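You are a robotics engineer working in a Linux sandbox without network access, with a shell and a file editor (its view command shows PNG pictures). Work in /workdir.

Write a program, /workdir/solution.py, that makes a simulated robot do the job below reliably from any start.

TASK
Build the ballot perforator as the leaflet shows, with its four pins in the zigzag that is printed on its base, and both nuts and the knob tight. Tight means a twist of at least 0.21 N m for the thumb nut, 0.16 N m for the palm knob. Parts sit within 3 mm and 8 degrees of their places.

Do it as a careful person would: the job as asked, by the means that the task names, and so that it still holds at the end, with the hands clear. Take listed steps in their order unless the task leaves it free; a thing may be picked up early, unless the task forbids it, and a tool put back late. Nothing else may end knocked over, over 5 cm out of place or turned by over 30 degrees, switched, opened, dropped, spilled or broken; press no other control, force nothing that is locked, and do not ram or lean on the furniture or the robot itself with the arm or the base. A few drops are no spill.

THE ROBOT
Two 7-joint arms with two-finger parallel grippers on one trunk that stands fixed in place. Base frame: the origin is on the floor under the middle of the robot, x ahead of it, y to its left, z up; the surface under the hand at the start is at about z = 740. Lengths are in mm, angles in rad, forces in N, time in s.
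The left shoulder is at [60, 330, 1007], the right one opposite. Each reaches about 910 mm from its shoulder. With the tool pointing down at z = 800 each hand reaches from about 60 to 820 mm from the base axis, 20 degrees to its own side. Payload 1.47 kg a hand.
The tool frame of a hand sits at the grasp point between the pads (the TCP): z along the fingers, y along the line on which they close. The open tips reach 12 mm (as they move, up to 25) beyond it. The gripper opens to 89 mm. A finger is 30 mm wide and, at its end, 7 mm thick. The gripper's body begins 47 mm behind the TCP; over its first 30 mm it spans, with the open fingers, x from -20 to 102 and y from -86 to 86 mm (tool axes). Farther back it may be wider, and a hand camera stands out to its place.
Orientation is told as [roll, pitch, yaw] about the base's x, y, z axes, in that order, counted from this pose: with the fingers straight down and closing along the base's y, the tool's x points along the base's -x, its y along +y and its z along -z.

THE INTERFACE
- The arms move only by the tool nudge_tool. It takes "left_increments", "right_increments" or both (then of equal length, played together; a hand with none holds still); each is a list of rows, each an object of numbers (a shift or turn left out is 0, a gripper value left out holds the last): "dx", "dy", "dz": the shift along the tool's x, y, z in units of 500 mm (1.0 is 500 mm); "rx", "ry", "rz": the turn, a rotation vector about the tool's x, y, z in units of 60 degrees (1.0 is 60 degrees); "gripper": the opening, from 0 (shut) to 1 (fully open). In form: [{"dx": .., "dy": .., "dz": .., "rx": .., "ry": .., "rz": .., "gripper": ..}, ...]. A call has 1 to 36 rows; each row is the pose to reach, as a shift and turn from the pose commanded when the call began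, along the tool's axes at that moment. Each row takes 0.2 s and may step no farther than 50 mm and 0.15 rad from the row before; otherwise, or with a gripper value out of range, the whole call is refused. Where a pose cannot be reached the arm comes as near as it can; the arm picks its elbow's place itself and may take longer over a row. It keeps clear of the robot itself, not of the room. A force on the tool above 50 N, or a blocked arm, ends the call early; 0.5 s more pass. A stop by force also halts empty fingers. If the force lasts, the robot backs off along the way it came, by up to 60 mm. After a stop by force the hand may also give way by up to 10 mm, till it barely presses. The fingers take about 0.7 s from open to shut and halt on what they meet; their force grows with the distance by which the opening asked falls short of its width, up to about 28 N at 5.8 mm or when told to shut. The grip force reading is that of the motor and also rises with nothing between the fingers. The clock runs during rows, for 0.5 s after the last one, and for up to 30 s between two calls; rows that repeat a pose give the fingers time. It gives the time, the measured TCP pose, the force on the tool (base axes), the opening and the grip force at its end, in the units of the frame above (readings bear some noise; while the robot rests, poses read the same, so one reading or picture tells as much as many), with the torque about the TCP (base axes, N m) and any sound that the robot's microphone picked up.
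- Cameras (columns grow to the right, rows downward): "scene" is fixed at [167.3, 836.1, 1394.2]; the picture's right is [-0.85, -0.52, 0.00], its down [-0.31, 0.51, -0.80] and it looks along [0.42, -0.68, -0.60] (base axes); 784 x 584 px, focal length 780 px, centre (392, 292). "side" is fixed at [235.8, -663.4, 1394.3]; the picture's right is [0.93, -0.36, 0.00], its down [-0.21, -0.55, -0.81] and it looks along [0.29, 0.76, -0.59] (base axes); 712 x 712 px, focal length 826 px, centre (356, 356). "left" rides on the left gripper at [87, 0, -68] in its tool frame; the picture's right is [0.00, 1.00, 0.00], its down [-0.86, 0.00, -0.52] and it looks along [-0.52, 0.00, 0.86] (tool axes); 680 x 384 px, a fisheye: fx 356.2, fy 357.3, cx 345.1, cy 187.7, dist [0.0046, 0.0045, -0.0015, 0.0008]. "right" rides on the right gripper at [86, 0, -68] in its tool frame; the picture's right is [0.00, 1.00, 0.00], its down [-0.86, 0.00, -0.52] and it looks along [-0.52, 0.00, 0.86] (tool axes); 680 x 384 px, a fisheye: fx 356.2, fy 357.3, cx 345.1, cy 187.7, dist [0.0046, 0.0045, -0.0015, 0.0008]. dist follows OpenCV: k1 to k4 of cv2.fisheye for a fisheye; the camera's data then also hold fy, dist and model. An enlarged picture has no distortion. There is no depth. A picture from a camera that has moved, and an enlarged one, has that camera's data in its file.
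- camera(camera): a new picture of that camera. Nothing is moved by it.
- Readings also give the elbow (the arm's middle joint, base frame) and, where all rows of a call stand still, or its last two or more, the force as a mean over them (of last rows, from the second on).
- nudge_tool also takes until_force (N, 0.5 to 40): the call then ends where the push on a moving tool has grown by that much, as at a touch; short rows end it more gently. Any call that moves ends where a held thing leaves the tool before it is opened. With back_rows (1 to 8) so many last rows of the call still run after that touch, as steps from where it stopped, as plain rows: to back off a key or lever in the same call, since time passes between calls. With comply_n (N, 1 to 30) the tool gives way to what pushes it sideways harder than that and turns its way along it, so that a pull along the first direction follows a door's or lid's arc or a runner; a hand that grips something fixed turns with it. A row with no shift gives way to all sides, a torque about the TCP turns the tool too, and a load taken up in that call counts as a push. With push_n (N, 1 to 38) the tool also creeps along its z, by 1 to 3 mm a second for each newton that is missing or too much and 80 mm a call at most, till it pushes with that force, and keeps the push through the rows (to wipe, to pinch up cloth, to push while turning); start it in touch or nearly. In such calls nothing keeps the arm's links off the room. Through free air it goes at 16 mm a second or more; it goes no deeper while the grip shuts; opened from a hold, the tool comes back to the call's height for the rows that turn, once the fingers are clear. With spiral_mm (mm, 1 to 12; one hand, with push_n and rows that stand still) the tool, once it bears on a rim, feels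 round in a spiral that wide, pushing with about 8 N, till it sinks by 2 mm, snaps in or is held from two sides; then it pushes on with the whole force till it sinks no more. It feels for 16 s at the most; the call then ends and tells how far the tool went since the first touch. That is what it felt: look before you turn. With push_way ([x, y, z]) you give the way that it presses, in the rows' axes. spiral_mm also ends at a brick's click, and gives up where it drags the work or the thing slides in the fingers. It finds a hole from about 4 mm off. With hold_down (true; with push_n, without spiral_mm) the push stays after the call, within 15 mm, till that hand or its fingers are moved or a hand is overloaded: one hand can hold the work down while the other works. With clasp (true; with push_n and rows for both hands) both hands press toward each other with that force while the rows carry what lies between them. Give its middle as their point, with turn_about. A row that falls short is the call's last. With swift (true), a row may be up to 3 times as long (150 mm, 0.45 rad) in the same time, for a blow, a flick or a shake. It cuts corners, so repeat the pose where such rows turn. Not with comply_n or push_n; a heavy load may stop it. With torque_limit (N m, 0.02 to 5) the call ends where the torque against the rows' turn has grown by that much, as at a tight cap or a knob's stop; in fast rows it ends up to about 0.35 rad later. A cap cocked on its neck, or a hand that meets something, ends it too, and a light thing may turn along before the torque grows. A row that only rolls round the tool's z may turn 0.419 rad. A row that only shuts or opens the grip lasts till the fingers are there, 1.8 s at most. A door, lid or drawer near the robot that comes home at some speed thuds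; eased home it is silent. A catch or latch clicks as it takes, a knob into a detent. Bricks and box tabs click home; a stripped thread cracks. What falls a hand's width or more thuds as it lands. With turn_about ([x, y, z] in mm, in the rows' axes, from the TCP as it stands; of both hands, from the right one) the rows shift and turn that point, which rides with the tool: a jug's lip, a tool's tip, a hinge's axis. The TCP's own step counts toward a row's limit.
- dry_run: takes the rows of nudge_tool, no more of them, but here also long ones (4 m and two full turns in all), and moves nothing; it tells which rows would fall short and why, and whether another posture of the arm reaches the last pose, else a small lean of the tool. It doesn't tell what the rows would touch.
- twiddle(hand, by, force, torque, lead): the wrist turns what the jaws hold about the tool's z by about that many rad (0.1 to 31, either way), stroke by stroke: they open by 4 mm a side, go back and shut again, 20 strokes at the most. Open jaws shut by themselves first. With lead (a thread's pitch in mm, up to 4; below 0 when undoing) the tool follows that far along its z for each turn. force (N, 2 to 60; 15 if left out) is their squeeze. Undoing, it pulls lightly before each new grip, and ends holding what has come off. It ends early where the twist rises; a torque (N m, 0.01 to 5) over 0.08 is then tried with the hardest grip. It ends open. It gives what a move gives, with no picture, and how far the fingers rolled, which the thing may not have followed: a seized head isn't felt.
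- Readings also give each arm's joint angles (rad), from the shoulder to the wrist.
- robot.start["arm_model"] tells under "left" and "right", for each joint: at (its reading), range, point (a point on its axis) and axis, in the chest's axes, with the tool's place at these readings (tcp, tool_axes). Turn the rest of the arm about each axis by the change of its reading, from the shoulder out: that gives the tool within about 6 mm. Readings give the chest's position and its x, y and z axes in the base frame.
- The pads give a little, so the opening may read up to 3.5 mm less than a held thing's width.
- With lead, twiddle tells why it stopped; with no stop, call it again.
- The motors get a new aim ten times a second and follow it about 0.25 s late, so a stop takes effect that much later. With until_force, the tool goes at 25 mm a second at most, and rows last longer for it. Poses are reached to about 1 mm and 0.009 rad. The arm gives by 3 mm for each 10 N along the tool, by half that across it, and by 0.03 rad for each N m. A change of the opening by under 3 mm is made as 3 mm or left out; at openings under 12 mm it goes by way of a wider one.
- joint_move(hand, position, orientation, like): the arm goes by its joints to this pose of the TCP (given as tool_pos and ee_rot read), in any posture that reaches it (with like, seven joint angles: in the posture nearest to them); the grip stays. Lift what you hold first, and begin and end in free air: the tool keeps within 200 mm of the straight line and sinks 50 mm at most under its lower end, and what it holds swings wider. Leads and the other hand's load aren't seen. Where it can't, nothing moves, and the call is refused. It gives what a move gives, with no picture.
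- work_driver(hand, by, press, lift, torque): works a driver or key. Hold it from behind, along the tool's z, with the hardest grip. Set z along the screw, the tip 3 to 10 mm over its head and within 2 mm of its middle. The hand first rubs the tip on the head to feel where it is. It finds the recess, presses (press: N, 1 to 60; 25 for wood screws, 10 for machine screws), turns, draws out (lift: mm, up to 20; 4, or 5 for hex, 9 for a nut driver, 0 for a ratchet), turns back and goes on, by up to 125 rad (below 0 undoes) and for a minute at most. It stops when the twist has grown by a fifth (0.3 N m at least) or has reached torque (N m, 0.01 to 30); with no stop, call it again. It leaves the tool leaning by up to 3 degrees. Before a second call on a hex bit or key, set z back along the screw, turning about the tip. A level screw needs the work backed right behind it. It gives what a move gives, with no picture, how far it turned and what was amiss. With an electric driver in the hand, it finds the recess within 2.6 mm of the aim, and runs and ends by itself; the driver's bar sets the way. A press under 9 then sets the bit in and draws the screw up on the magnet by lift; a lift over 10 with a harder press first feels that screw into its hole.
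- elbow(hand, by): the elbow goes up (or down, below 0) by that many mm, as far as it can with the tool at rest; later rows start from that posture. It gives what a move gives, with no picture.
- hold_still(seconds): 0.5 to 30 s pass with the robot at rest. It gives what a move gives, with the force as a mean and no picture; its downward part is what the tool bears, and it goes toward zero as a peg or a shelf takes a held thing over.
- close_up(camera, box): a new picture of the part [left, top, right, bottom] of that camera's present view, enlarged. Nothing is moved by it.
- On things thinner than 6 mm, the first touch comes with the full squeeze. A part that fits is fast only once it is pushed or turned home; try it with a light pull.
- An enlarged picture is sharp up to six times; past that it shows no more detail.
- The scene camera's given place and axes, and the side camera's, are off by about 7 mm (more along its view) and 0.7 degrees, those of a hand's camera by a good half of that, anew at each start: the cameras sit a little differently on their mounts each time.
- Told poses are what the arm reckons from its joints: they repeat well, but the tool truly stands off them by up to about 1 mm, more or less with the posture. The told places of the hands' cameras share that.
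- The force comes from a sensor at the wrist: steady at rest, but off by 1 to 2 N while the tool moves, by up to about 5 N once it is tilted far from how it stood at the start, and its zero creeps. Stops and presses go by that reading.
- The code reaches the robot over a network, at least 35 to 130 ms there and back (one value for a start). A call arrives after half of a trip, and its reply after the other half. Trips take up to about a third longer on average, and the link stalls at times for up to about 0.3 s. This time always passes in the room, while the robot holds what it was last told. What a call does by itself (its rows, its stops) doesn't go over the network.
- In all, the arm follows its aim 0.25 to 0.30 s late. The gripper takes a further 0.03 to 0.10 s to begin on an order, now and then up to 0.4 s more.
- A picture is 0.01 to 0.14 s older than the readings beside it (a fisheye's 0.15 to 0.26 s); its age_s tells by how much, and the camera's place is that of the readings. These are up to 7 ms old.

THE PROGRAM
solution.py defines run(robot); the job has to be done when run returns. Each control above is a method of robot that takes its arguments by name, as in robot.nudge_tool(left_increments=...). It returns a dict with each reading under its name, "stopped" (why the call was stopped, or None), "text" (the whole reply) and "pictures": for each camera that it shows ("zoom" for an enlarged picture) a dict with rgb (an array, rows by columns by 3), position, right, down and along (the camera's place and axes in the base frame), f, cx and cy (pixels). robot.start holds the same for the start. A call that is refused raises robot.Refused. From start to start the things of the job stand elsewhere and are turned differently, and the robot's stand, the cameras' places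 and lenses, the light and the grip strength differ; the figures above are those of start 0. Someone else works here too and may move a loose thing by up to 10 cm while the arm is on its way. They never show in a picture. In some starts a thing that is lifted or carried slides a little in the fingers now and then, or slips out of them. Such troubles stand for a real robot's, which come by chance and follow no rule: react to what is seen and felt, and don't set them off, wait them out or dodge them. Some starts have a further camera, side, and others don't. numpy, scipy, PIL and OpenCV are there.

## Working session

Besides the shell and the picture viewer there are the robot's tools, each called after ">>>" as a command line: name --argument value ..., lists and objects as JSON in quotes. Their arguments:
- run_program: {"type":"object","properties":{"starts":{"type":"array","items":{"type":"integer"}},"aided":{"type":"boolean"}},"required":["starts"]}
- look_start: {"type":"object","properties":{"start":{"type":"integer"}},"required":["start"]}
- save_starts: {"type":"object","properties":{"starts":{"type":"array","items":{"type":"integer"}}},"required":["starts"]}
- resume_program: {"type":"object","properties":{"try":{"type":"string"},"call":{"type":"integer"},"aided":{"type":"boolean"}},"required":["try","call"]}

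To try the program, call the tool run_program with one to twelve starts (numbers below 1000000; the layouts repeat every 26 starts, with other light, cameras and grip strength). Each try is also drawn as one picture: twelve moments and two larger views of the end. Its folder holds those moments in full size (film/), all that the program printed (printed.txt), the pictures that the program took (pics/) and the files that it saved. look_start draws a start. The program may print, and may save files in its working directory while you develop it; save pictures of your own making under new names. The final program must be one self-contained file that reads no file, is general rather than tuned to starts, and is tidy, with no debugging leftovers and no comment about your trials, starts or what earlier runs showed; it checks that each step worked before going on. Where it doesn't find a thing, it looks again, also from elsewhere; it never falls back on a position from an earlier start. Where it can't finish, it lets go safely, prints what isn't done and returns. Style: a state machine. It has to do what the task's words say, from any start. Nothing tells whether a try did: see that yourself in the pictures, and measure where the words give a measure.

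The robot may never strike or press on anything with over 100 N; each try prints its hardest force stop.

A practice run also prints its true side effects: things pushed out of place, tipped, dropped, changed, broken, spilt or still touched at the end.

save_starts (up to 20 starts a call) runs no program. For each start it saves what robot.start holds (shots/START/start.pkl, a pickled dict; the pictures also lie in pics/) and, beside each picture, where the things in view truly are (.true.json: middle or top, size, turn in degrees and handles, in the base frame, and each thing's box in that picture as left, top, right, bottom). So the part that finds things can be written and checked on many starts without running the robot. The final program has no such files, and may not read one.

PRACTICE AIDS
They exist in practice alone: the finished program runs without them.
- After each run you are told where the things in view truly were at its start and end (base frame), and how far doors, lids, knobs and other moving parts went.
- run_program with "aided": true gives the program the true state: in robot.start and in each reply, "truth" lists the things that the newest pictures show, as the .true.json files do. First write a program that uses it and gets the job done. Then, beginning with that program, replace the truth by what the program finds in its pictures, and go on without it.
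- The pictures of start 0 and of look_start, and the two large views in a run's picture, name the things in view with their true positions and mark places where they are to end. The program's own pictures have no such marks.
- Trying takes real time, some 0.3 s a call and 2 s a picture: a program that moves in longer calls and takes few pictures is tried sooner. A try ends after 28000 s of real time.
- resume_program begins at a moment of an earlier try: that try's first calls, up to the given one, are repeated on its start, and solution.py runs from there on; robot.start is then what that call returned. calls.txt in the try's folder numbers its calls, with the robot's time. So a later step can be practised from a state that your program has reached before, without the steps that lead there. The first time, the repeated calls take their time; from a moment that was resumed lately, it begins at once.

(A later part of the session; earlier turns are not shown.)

>>> run_program --starts '[17,15,16,18,19,23,24,25]' --aided true

```text
start 17: the program ran to its end; ended at 1548 s after 772 calls; force stops 0; side effects: none; picture: runs/027_start17/film.png
truly, at the start (base frame, mm): perforator base middle [595.0, 140.0, 792.0], turned -90.0 degrees; die plate middle [468.0, 448.0, 744.0], turned -100.0 degrees; guide plate middle [663.0, 341.0, 757.0], turned -99.0 degrees; pin plate middle [501.0, -50.0, 753.0], turned 54.0 degrees; press plate middle [689.0, -222.0, 757.0], turned 107.0 degrees; marking pin middle [624.0, 469.0, 745.0], turned -170.0 degrees; marking pin middle [507.0, 73.0, 745.0], turned -63.0 degrees; marking pin middle [784.0, -208.0, 745.0], turned 12.0 degrees; marking pin middle [672.0, 60.0, 745.0], turned 159.0 degrees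; buffer sleeve middle [481.0, 161.0, 750.0], turned 43.0 degrees; buffer sleeve middle [683.0, 220.0, 750.0], turned -156.0 degrees; thumb nut middle [779.0, -97.0, 747.0], turned -15.0 degrees; thumb nut middle [352.0, -93.0, 747.0], turned -32.0 degrees; palm knob middle [885.0, -210.0, 756.0], turned -87.0 degrees; plate rest middle [618.0, 348.0, 746.0], turned -99.0 degrees; plate rest middle [588.0, -91.0, 746.0], turned -92.0 degrees
truly, at the end (base frame, mm): perforator base middle [595.0, 140.0, 792.0], turned -90.0 degrees; die plate middle [596.0, 140.0, 764.0], turned -90.0 degrees; guide plate middle [595.0, 140.0, 773.0], turned -90.0 degrees; pin plate middle [595.0, 141.0, 802.0], turned 90.0 degrees; press plate middle [595.0, 140.0, 828.0], turned 90.0 degrees; marking pin middle [581.0, 107.0, 795.0], turned 121.0 degrees; marking pin middle [581.0, 151.0, 795.0], turned 75.0 degrees; marking pin middle [609.0, 174.0, 795.0], turned 90.0 degrees; marking pin middle [609.0, 130.0, 795.0], turned 75.0 degrees; buffer sleeve middle [595.0, 202.0, 788.0], turned 58.0 degrees; buffer sleeve middle [595.0, 78.0, 788.0], turned -156.0 degrees; thumb nut middle [595.0, 78.0, 835.0], turned 121.0 degrees; thumb nut middle [595.0, 202.0, 835.0], turned 126.0 degrees; palm knob middle [596.0, 140.0, 844.0], turned -132.0 degrees
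filled 13 real 2526 cpu 187 events 0

start 15: the program ran to its end; ended at 1541 s after 761 calls; force stops 0; side effects: none; picture: runs/027_start15/film.png
truly, at the start (base frame, mm): perforator base middle [489.0, 99.0, 792.0], turned 98.0 degrees; die plate middle [392.0, 363.0, 751.0], turned -150.0 degrees; guide plate middle [540.0, 359.0, 757.0], turned -89.0 degrees; pin plate middle [472.0, -102.0, 750.0], turned -62.0 degrees; press plate middle [803.0, -143.0, 750.0], turned 14.0 degrees; marking pin middle [665.0, 165.0, 745.0], turned -59.0 degrees; marking pin middle [739.0, 402.0, 745.0], turned -42.0 degrees; marking pin middle [691.0, 340.0, 745.0], turned -97.0 degrees; marking pin middle [680.0, 42.0, 745.0], turned 8.0 degrees; buffer sleeve middle [590.0, 155.0, 750.0], turned 95.0 degrees; buffer sleeve middle [884.0, 420.0, 750.0], turned -165.0 degrees; thumb nut middle [615.0, 52.0, 747.0], turned -60.0 degrees; thumb nut middle [846.0, -223.0, 747.0], turned 170.0 degrees; palm knob middle [614.0, -224.0, 756.0], turned -173.0 degrees; plate rest middle [495.0, 358.0, 746.0], turned -89.0 degrees; plate rest middle [595.0, -95.0, 746.0], turned -90.0 degrees
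truly, at the end (base frame, mm): perforator base middle [489.0, 99.0, 792.0], turned 98.0 degrees; die plate middle [489.0, 99.0, 764.0], turned 98.0 degrees; guide plate middle [489.0, 99.0, 773.0], turned -82.0 degrees; pin plate middle [490.0, 99.0, 802.0], turned -82.0 degrees; press plate middle [489.0, 99.0, 828.0], turned 98.0 degrees; marking pin middle [499.0, 134.0, 795.0], turned -43.0 degrees; marking pin middle [505.0, 90.0, 795.0], turned -54.0 degrees; marking pin middle [480.0, 64.0, 795.0], turned 150.0 degrees; marking pin middle [474.0, 108.0, 795.0], turned 83.0 degrees; buffer sleeve middle [497.0, 37.0, 788.0], turned 57.0 degrees; buffer sleeve middle [481.0, 160.0, 788.0], turned 39.0 degrees; thumb nut middle [498.0, 37.0, 835.0], turned -17.0 degrees; thumb nut middle [480.0, 160.0, 835.0], turned 65.0 degrees; palm knob middle [488.0, 99.0, 844.0], turned -45.0 degrees; plate rest middle [495.0, 358.0, 746.0], turned -89.0 degrees
filled 13 real 2565 cpu 204 events 1

start 16: the program ran to its end; ended at 1676 s after 816 calls; force stops 0; side effects: none; picture: runs/027_start16/film.png
truly, at the start (base frame, mm): perforator base middle [615.0, 178.0, 792.0], turned -94.0 degrees; die plate middle [452.0, 351.0, 744.0], turned -142.0 degrees; guide plate middle [429.0, 108.0, 745.0], turned -88.0 degrees; pin plate middle [493.0, -35.0, 744.0], turned 16.0 degrees; press plate middle [593.0, -225.0, 758.0], turned -101.0 degrees; marking pin middle [708.0, 493.0, 745.0], turned -167.0 degrees; marking pin middle [521.0, 133.0, 745.0], turned -35.0 degrees; marking pin middle [643.0, -40.0, 745.0], turned -1.0 degrees; marking pin middle [716.0, 20.0, 745.0], turned 78.0 degrees; buffer sleeve middle [726.0, 311.0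, 750.0], turned -14.0 degrees; buffer sleeve middle [702.0, 368.0, 750.0], turned -14.0 degrees; thumb nut middle [679.0, -203.0, 747.0], turned -82.0 degrees; thumb nut middle [712.0, -57.0, 747.0], turned -145.0 degrees; palm knob middle [748.0, -165.0, 756.0], turned -152.0 degrees; plate rest middle [499.0, -134.0, 746.0], turned -72.0 degrees; plate rest middle [595.0, 375.0, 746.0], turned -90.0 degrees
truly, at the end (base frame, mm): perforator base middle [615.0, 178.0, 792.0], turned -94.0 degrees; die plate middle [615.0, 178.0, 764.0], turned -94.0 degrees; guide plate middle [614.0, 178.0, 773.0], turned -94.0 degrees; pin plate middle [615.0, 178.0, 802.0], turned 86.0 degrees; press plate middle [614.0, 178.0, 828.0], turned -94.0 degrees; marking pin middle [628.0, 166.0, 795.0], turned 170.0 degrees; marking pin middle [598.0, 146.0, 795.0], turned 70.0 degrees; marking pin middle [602.0, 190.0, 795.0], turned 86.0 degrees; marking pin middle [631.0, 210.0, 795.0], turned 83.0 degrees; buffer sleeve middle [619.0, 240.0, 788.0], turned -18.0 degrees; buffer sleeve middle [610.0, 116.0, 788.0], turned -64.0 degrees; thumb nut middle [610.0, 117.0, 835.0], turned 162.0 degrees; thumb nut middle [619.0, 240.0, 834.0], turned 170.0 degrees; palm knob middle [614.0, 178.0, 844.0], turned 98.0 degrees
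filled 13 real 2708 cpu 312 events 0

start 18: the program ran to its end; ended at 2285 s after 1085 calls; force stops 0; side effects: none; picture: runs/027_start18/film.png
truly, at the start (base frame, mm): perforator base middle [496.0, 134.0, 792.0], turned 101.0 degrees; die plate middle [600.0, 381.0, 756.0], turned 86.0 degrees; guide plate middle [677.0, 461.0, 752.0], turned -79.0 degrees; pin plate middle [476.0, -111.0, 751.0], turned -51.0 degrees; press plate middle [769.0, -208.0, 750.0], turned 97.0 degrees; marking pin middle [771.0, 498.0, 745.0], turned -53.0 degrees; marking pin middle [781.0, 275.0, 745.0], turned 12.0 degrees; marking pin middle [358.0, 213.0, 745.0], turned 44.0 degrees; marking pin middle [725.0, -77.0, 745.0], turned 8.0 degrees; buffer sleeve middle [771.0, 355.0, 750.0], turned -35.0 degrees; buffer sleeve middle [786.0, 424.0, 750.0], turned 79.0 degrees; thumb nut middle [608.0, -273.0, 747.0], turned 85.0 degrees; thumb nut middle [675.0, 135.0, 747.0], turned -95.0 degrees; palm knob middle [650.0, 40.0, 756.0], turned 74.0 degrees; plate rest middle [595.0, -95.0, 746.0], turned -90.0 degrees; plate rest middle [613.0, 328.0, 746.0], turned -85.0 degrees
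truly, at the end (base frame, mm): perforator base middle [496.0, 134.0, 792.0], turned 101.0 degrees; die plate middle [497.0, 134.0, 764.0], turned 100.0 degrees; guide plate middle [496.0, 135.0, 773.0], turned -80.0 degrees; pin plate middle [496.0, 134.0, 802.0], turned -80.0 degrees; press plate middle [770.0, -209.0, 750.0], turned 97.0 degrees; marking pin middle [771.0, 498.0, 745.0], turned -53.0 degrees; marking pin middle [504.0, 169.0, 795.0], turned -67.0 degrees; marking pin middle [488.0, 100.0, 795.0], turned 32.0 degrees; marking pin middle [512.0, 126.0, 795.0], turned 76.0 degrees; buffer sleeve middle [507.0, 73.0, 788.0], turned -71.0 degrees; buffer sleeve middle [484.0, 195.0, 788.0], turned -6.0 degrees; thumb nut middle [608.0, -273.0, 747.0], turned 85.0 degrees; thumb nut middle [675.0, 135.0, 747.0], turned -95.0 degrees; palm knob middle [650.0, 40.0, 756.0], turned 74.0 degrees
filled 8 real 2571 cpu 615 events 10

start 19: the program ran to its end; ended at 1442 s after 709 calls; force stops 0; side effects: none; picture: runs/027_start19/film.png
truly, at the start (base frame, mm): perforator base middle [620.0, 141.0, 792.0], turned -96.0 degrees; die plate middle [459.0, 147.0, 744.0], turned -129.0 degrees; guide plate middle [423.0, 335.0, 745.0], turned -93.0 degrees; pin plate middle [510.0, -161.0, 755.0], turned 73.0 degrees; press plate middle [631.0, -87.0, 762.0], turned -91.0 degrees; marking pin middle [728.0, 312.0, 745.0], turned -28.0 degrees; marking pin middle [701.0, -149.0, 745.0], turned 101.0 degrees; marking pin middle [335.0, 78.0, 745.0], turned 39.0 degrees; marking pin middle [526.0, 268.0, 745.0], turned 18.0 degrees; buffer sleeve middle [615.0, 514.0, 750.0], turned -146.0 degrees; buffer sleeve middle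 [577.0, 272.0, 750.0], turned 136.0 degrees; thumb nut middle [721.0, -76.0, 747.0], turned -170.0 degrees; thumb nut middle [812.0, -271.0, 747.0], turned 9.0 degrees; palm knob middle [621.0, -242.0, 756.0], turned -141.0 degrees; plate rest middle [595.0, 375.0, 746.0], turned -90.0 degrees; plate rest middle [586.0, -86.0, 746.0], turned -91.0 degrees
truly, at the end (base frame, mm): perforator base middle [620.0, 141.0, 792.0], turned -96.0 degrees; die plate middle [620.0, 141.0, 764.0], turned -96.0 degrees; guide plate middle [620.0, 142.0, 773.0], turned -96.0 degrees; pin plate middle [620.0, 141.0, 802.0], turned 84.0 degrees; press plate middle [619.0, 141.0, 828.0], turned -96.0 degrees; marking pin middle [637.0, 173.0, 795.0], turned 132.0 degrees; marking pin middle [607.0, 154.0, 795.0], turned 71.0 degrees; marking pin middle [603.0, 110.0, 795.0], turned 69.0 degrees; marking pin middle [633.0, 129.0, 795.0], turned 151.0 degrees; buffer sleeve middle [626.0, 203.0, 788.0], turned -168.0 degrees; buffer sleeve middle [613.0, 80.0, 788.0], turned 115.0 degrees; thumb nut middle [613.0, 80.0, 835.0], turned -51.0 degrees; thumb nut middle [626.0, 203.0, 834.0], turned 62.0 degrees; palm knob middle [619.0, 141.0, 844.0], turned 107.0 degrees
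filled 13 real 2330 cpu 171 events 0

start 23: the program ran to its end; ended at 1534 s after 783 calls; force stops 0; side effects: none; picture: runs/027_start23/film.png
truly, at the start (base frame, mm): perforator base middle [630.0, 194.0, 792.0], turned -83.0 degrees; die plate middle [371.0, 339.0, 744.0], turned 161.0 degrees; guide plate middle [633.0, 500.0, 752.0], turned 99.0 degrees; pin plate middle [439.0, -11.0, 744.0], turned 35.0 degrees; press plate middle [651.0, -9.0, 760.0], turned 58.0 degrees; marking pin middle [768.0, 349.0, 745.0], turned 92.0 degrees; marking pin middle [598.0, 59.0, 745.0], turned -116.0 degrees; marking pin middle [506.0, 291.0, 745.0], turned 150.0 degrees; marking pin middle [773.0, -91.0, 745.0], turned -105.0 degrees; buffer sleeve middle [732.0, 509.0, 750.0], turned -172.0 degrees; buffer sleeve middle [781.0, 257.0, 750.0], turned -171.0 degrees; thumb nut middle [758.0, 3.0, 747.0], turned 79.0 degrees; thumb nut middle [491.0, 162.0, 747.0], turned -85.0 degrees; palm knob middle [663.0, -238.0, 756.0], turned -128.0 degrees; plate rest middle [570.0, -24.0, 746.0], turned -105.0 degrees; plate rest middle [593.0, 404.0, 746.0], turned -92.0 degrees
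truly, at the end (base frame, mm): perforator base middle [630.0, 194.0, 792.0], turned -83.0 degrees; die plate middle [629.0, 194.0, 764.0], turned -83.0 degrees; guide plate middle [629.0, 194.0, 773.0], turned 97.0 degrees; pin plate middle [630.0, 194.0, 802.0], turned 96.0 degrees; press plate middle [629.0, 194.0, 828.0], turned 97.0 degrees; marking pin middle [619.0, 159.0, 795.0], turned 145.0 degrees; marking pin middle [640.0, 228.0, 795.0], turned -162.0 degrees; marking pin middle [614.0, 203.0, 795.0], turned 127.0 degrees; marking pin middle [645.0, 184.0, 795.0], turned -90.0 degrees; buffer sleeve middle [637.0, 132.0, 788.0], turned 143.0 degrees; buffer sleeve middle [622.0, 256.0, 788.0], turned 159.0 degrees; thumb nut middle [622.0, 255.0, 834.0], turned 31.0 degrees; thumb nut middle [637.0, 132.0, 835.0], turned -153.0 degrees; palm knob middle [629.0, 194.0, 844.0], turned -148.0 degrees
filled 13 real 2480 cpu 179 events 1

start 24: the program ran to its end; ended at 1730 s after 891 calls; force stops 0; side effects: none; picture: runs/027_start24/film.png
truly, at the start (base frame, mm): perforator base middle [645.0, 240.0, 792.0], turned -90.0 degrees; die plate middle [629.0, 529.0, 755.0], turned -90.0 degrees; guide plate middle [830.0, 572.0, 745.0], turned -139.0 degrees; pin plate middle [433.0, 207.0, 744.0], turned -98.0 degrees; press plate middle [608.0, -11.0, 762.0], turned -86.0 degrees; marking pin middle [462.0, 328.0, 745.0], turned -27.0 degrees; marking pin middle [747.0, 129.0, 745.0], turned -118.0 degrees; marking pin middle [768.0, -86.0, 745.0], turned -178.0 degrees; marking pin middle [535.0, 342.0, 745.0], turned 5.0 degrees; buffer sleeve middle [718.0, 226.0, 750.0], turned -96.0 degrees; buffer sleeve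 middle [520.0, 398.0, 750.0], turned 2.0 degrees; thumb nut middle [801.0, 116.0, 747.0], turned 93.0 degrees; thumb nut middle [661.0, -196.0, 747.0], turned 136.0 degrees; palm knob middle [782.0, -159.0, 756.0], turned -172.0 degrees; plate rest middle [648.0, 456.0, 746.0], turned -87.0 degrees; plate rest middle [656.0, -22.0, 746.0], turned -84.0 degrees
truly, at the end (base frame, mm): perforator base middle [645.0, 240.0, 792.0], turned -90.0 degrees; die plate middle [645.0, 241.0, 764.0], turned -90.0 degrees; guide plate middle [645.0, 241.0, 773.0], turned -90.0 degrees; pin plate middle [646.0, 240.0, 802.0], turned -90.0 degrees; press plate middle [645.0, 240.0, 828.0], turned -90.0 degrees; marking pin middle [631.0, 207.0, 795.0], turned 75.0 degrees; marking pin middle [632.0, 252.0, 795.0], turned 99.0 degrees; marking pin middle [659.0, 230.0, 795.0], turned 103.0 degrees; marking pin middle [659.0, 274.0, 795.0], turned 40.0 degrees; buffer sleeve middle [645.0, 179.0, 788.0], turned -96.0 degrees; buffer sleeve middle [646.0, 302.0, 788.0], turned -13.0 degrees; thumb nut middle [645.0, 302.0, 834.0], turned -35.0 degrees; thumb nut middle [645.0, 178.0, 835.0], turned 105.0 degrees; palm knob middle [645.0, 240.0, 844.0], turned 147.0 degrees
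filled 13 real 2674 cpu 228 events 2

start 25: the program ran to its end; ended at 1332 s after 680 calls; force stops 0; side effects: none; picture: runs/027_start25/film.png
truly, at the start (base frame, mm): perforator base middle [575.0, 178.0, 792.0], turned 176.0 degrees; die plate middle [623.0, 344.0, 755.0], turned -125.0 degrees; guide plate middle [648.0, 521.0, 752.0], turned 65.0 degrees; pin plate middle [675.0, -248.0, 744.0], turned 151.0 degrees; press plate middle [553.0, -56.0, 760.0], turned -13.0 degrees; marking pin middle [544.0, 79.0, 745.0], turned -10.0 degrees; marking pin middle [421.0, 175.0, 745.0], turned -146.0 degrees; marking pin middle [634.0, 49.0, 745.0], turned 86.0 degrees; marking pin middle [742.0, 354.0, 745.0], turned -104.0 degrees; buffer sleeve middle [596.0, 92.0, 750.0], turned 170.0 degrees; buffer sleeve middle [790.0, 286.0, 750.0], turned -177.0 degrees; thumb nut middle [798.0, -149.0, 747.0], turned -177.0 degrees; thumb nut middle [741.0, 305.0, 747.0], turned -98.0 degrees; palm knob middle [762.0, -90.0, 756.0], turned -137.0 degrees; plate rest middle [595.0, -95.0, 746.0], turned -90.0 degrees; plate rest middle [586.0, 378.0, 746.0], turned -62.0 degrees
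truly, at the end (base frame, mm): perforator base middle [575.0, 178.0, 792.0], turned 176.0 degrees; die plate middle [575.0, 179.0, 764.0], turned 176.0 degrees; guide plate middle [575.0, 179.0, 773.0], turned -4.0 degrees; pin plate middle [575.0, 179.0, 802.0], turned 176.0 degrees; press plate middle [576.0, 178.0, 828.0], turned -3.0 degrees; marking pin middle [587.0, 192.0, 795.0], turned 9.0 degrees; marking pin middle [563.0, 166.0, 795.0], turned -166.0 degrees; marking pin middle [543.0, 195.0, 795.0], turned -3.0 degrees; marking pin middle [607.0, 163.0, 795.0], turned 177.0 degrees; buffer sleeve middle [637.0, 175.0, 788.0], turned 166.0 degrees; buffer sleeve middle [513.0, 183.0, 788.0], turned 74.0 degrees; thumb nut middle [513.0, 183.0, 834.0], turned -135.0 degrees; thumb nut middle [637.0, 174.0, 836.0], turned -151.0 degrees; palm knob middle [575.0, 178.0, 844.0], turned 85.0 degrees
filled 13 real 2366 cpu 152 events 0
```

```bash
cd /workdir; dev/ev.sh 027 14 170; cat dev/ev.sh dev/lg.sh
```

```text
== 027_start15 filled 13 real 2565 cpu 204 events 1
#58 MOVED die plate [320, 311, 744.0] -153.0;#58 die plate is not where it was.;#108 HUNT die plate 0 [319 311 743.76] tilt 0;#122 REFUSED  [ 0 0 -0 2 1 0 1.54] from [1.408, -0.372, -1.089, 2.353, 2.747, -1.007, 1.033];#123 REFUSED  [ 0 0 -0 2 1 0 1.54] from [1.159, -0.171, -0.84, 2.175, 2.124, -0.476, 1.248];#350 MOVED marking pin [384, -80, 745.0] 92.0;#358 HUNT marking pin 0 [383 -79 744.63] tilt 83;#513 MOVED thumb nut [391, -80, 747.0] -49.0;
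== 027_start16 filled 13 real 2708 cpu 312 events 0
#158 HUNT pin plate 0 [492 -36 743.97] tilt 0;#158 SHOVE pin plate [492 -36 743.97] 3 [-33 -9 0. ];#167 MOVED pin plate [472, -41, 744.0] 16.0;#210 HUNT pin plate 0 [471 -41 744.17] tilt 0;#222 HUNT pin plate 0 [471 -41 744.05] tilt 0;#222 SHOVE pin plate [471 -41 744.05] 3 [-95 -28 0. ];#231 MOVED pin plate [388, -67, 744.0] 17.0;#279 HUNT pin plate 0 [387 -67 743.47] tilt 0;#421 MOVED marking pin [449, 62, 745.0] 110.0;#579 MOVED thumb nut [470, 60, 747.0] -144.0;#734 MOVED palm knob [450, 61, 756.0] -112.0;
== 027_start17 filled 13 real 2526 cpu 187 events 0
#297 MOVED marking pin [450, 60, 745.0] 150.0;#342 HUNT marking pin 0 [ 783 -208 744.38] tilt 83;#373 HUNT marking pin 0 [450 61 745.09] tilt 83;#537 MOVED thumb nut [450, 61, 747.0] 80.0;#690 MOVED palm knob [430, 60, 756.0] 53.0;
== 027_start18 filled 8 real 2571 cpu 615 events 10
#94 l nudge 3 p 677 462 805 left tool;#95 guide plate has slipped.;#100 MOVED guide plate [682, 461, 752.0] -76.0;#140 HUNT guide plate 0 [681 460 751.84] tilt 5;#143 MOVED guide plate [709, 505, 745.0] -75.0;#143 guide plate is not where it was.;#188 HUNT guide plate 0 [708 505 745.13] tilt 0;#310 r nudge 4 p 377 193 920 left tool;#311 marking pin has slipped.;#361 HUNT marking pin 0 [355 211 745.18] tilt 83;#473 HUNT marking pin 0 [838 -2 754.47] tilt 68;#473 MISSING ['marking pin'];#473 no marking pin is to be seen.;#524 HUNT marking pin 0 [891 -62 745.87] tilt 70;
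== 027_start19 filled 13 real 2330 cpu 171 events 0
#300 MOVED marking pin [449, 62, 745.0] -49.0;#308 REFUSED  [ 0 1 0 1 1 -1 -1. ] from [0.457, 0.667, 0.553, 1.567, 0.445, -0.079, -1.902];#471 MOVED thumb nut [450, 60, 747.0] -11.0;#627 MOVED palm knob [449, 62, 756.0] -101.0;
== 027_start23 filled 13 real 2480 cpu 179 events 1
#68 REFUSED  [ 0 0 -0 2 -1 0 2.35] from [1.052, 0.073, -1.122, 2.149, -3.065, -0.962, 2.697];#69 REFUSED  [ 0 0 -0 2 -1 0 2.35] from [0.962, 0.091, -0.946, 2.131, -2.269, -0.478, 2.492];#71 REFUSED  [ 0 0 0 2 -0. 0 2. ] from [0.642, 0.098, -0.524, 2.089, -1.546, 0.012, 2.358];#218 REFUSED  [ 0 0 0 0 0 0 -1.74] from [0.363, 0.97, 0.024, 0.747, -0.108, 1.319, -2.487];#219 r joint p 746 -17 923 left tool;#220 marking pin has slipped.;#227 MOVED marking pin [785, -42, 745.0] 47.0;#274 HUNT marking pin 0 [785 -43 744.31] tilt 84;#330 MOVED marking pin [411, 60, 745.0] -109.0;#373 REFUSED  [ 0 0 -0 1 -0 1 -0 ] from [1.126, 0.241, -0.813, 2.382, -0.667, -0.328, 0.7];#506 MOVED thumb nut [430, 100, 747.0] -43.0;#687 MOVED palm knob [410, 61, 756.0] -88.0;
== 027_start24 filled 13 real 2674 cpu 228 events 2
#291 MOVED marking pin [470, 61, 745.0] -129.0;#423 MOVED thumb nut [470, 60, 747.0] 176.0;#679 MOVED palm knob [410, 14, 756.0] -120.0;#679 palm knob is not where it was.;#710 MOVED circuit board [670, -664, 760.0] -90.0;#731 HUNT palm knob 0 [ 247 -105 755.04] tilt 86;#742 grip has missed palm knob.;#790 HUNT palm knob 0 [248 147 753.86] tilt 96;#802 HUNT palm knob 0 [410 14 755.74] tilt 62;
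== 027_start25 filled 13 real 2366 cpu 152 events 0
#418 MOVED thumb nut [450, 39, 747.0] 143.0;#593 MOVED palm knob [430, 40, 756.0] -137.0;
#!/bin/bash
# ev.sh RUNPREFIX : events of all starts of a run
for d in /workdir/runs/$1*; do echo "== $(basename $d) $(tail -1 $d/printed.txt)"; grep -E "Setback|MISSING|HUNT|SHOVE|MOVED|TOUCH|REFUSED|Traceback|Error|Not done|passed its limit|left the tool|SNAP|thud|crack" $d/log.txt | sed -E 's/ +/ /g; s/Setback: //; s/the //g; s/joint_move.*nothing moved//; s/ F .*(passed its limit|left tool|thud).*/ \1/; s/\.0,/,/g; s/\.[0-9]+ / /g' | cut -c1-${3:-90} | head -${2:-12} | tr '\n' ';'; echo; done
#!/bin/bash
# lg.sh RUN FROM TO : log lines of calls FROM..TO
awk -v a=$2 -v b=$3 '{n=substr($1,2)+0; if(n>=a&&n<=b)print}' runs/$1/log.txt | sed -E 's/hardest press of base, trunk or arm so far: ([0-9]+) N stops so far: ([0-9]+)//; s/ +/ /g; s/.until_force.: /uf/' | cut -c1-${4:-230}
```

```bash
cd /workdir && dev/ev.sh 027_start18 60 150 | tr ';' '\n' | tail -n +10; cat runs/027_start18/printed.txt | tail -5; dev/ev.sh 027_start24 60 150 | tr ';' '\n'
```

```text
#311 marking pin has slipped.
#361 HUNT marking pin 0 [355 211 745.18] tilt 83
#473 HUNT marking pin 0 [838 -2 754.47] tilt 68
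#473 MISSING ['marking pin']
#473 no marking pin is to be seen.
#524 HUNT marking pin 0 [891 -62 745.87] tilt 70
#537 HUNT marking pin 0 [877 -62 744.87] tilt 90
#549 HUNT marking pin 0 [841 -11 775. ] tilt 91
#561 HUNT marking pin 0 [839 -36 784.17] tilt 134
#561 MISSING ['marking pin']
#561 no marking pin is to be seen.
#611 HUNT marking pin 0 [873 -62 744.96] tilt 80
#623 HUNT marking pin 0 [840 -10 774.95] tilt 90
#635 HUNT marking pin 0 [837 -34 767.33] tilt 45
#644 grip has missed marking pin.
#694 HUNT marking pin 0 [876 -62 745.66] tilt 84
#706 HUNT marking pin 0 [877 -62 744.42] tilt 90
#714 HUNT marking pin 0 [991 -65 765.69] tilt 57
#723 HUNT marking pin 0 [998 -59 753.71] tilt 44
#735 HUNT marking pin 0 [ 795 -256 743.49] tilt 75
#747 HUNT marking pin 0 [ 796 -256 745.65] tilt 80
#747 SHOVE marking pin [ 796 -256 745.65] 8 [ 55 -31 0. ]
#802 HUNT marking pin 0 [876 -62 746.12] tilt 82
#814 HUNT marking pin 0 [876 -62 746.12] tilt 85
#826 HUNT marking pin 0 [875 -62 744.75] tilt 90
#835 HUNT marking pin 0 [981 -60 754.37] tilt 59
#849 HUNT marking pin 0 [541 131 755.27] tilt 91
#861 HUNT marking pin 0 [535 106 784.06] tilt 121
#861 marking pin is out of reach.
#909 HUNT marking pin 0 [547 122 756.58] tilt 110
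#909 SHOVE marking pin [547 122 756.58] 18 [-3 88 0. ]
#967 HUNT marking pin 0 [878 -62 745.16] tilt 69
#980 HUNT marking pin 0 [876 -62 745.69] tilt 84
#992 HUNT marking pin 0 [877 -62 744.13] tilt 90
#1006 HUNT marking pin 0 [885 -61 744.17] tilt 90
#1020 HUNT marking pin 0 [517 185 780.16] tilt 81
#1032 HUNT marking pin 0 [512 183 783.97] tilt 62
#1032 marking pin is out of reach.
#1083 HUNT marking pin 0 [532 168 754.09] tilt 86
#1083 marking pin is out of reach.
#1085 Not done: marking pin not fitted, press plate not fitted, thumb nut not fitted, thumb nut not fitted, palm knob not fitted.

filled 8 real 2571 cpu 615 events 10
== 027_start24 filled 13 real 2674 cpu 228 events 2
#291 MOVED marking pin [470, 61, 745.0] -129.0
#423 MOVED thumb nut [470, 60, 747.0] 176.0
#679 MOVED palm knob [410, 14, 756.0] -120.0
#679 palm knob is not where it was.
#710 MOVED circuit board [670, -664, 760.0] -90.0
#731 HUNT palm knob 0 [ 247 -105 755.04] tilt 86
#742 grip has missed palm knob.
#790 HUNT palm knob 0 [248 147 753.86] tilt 96
#802 HUNT palm knob 0 [410 14 755.74] tilt 62
```

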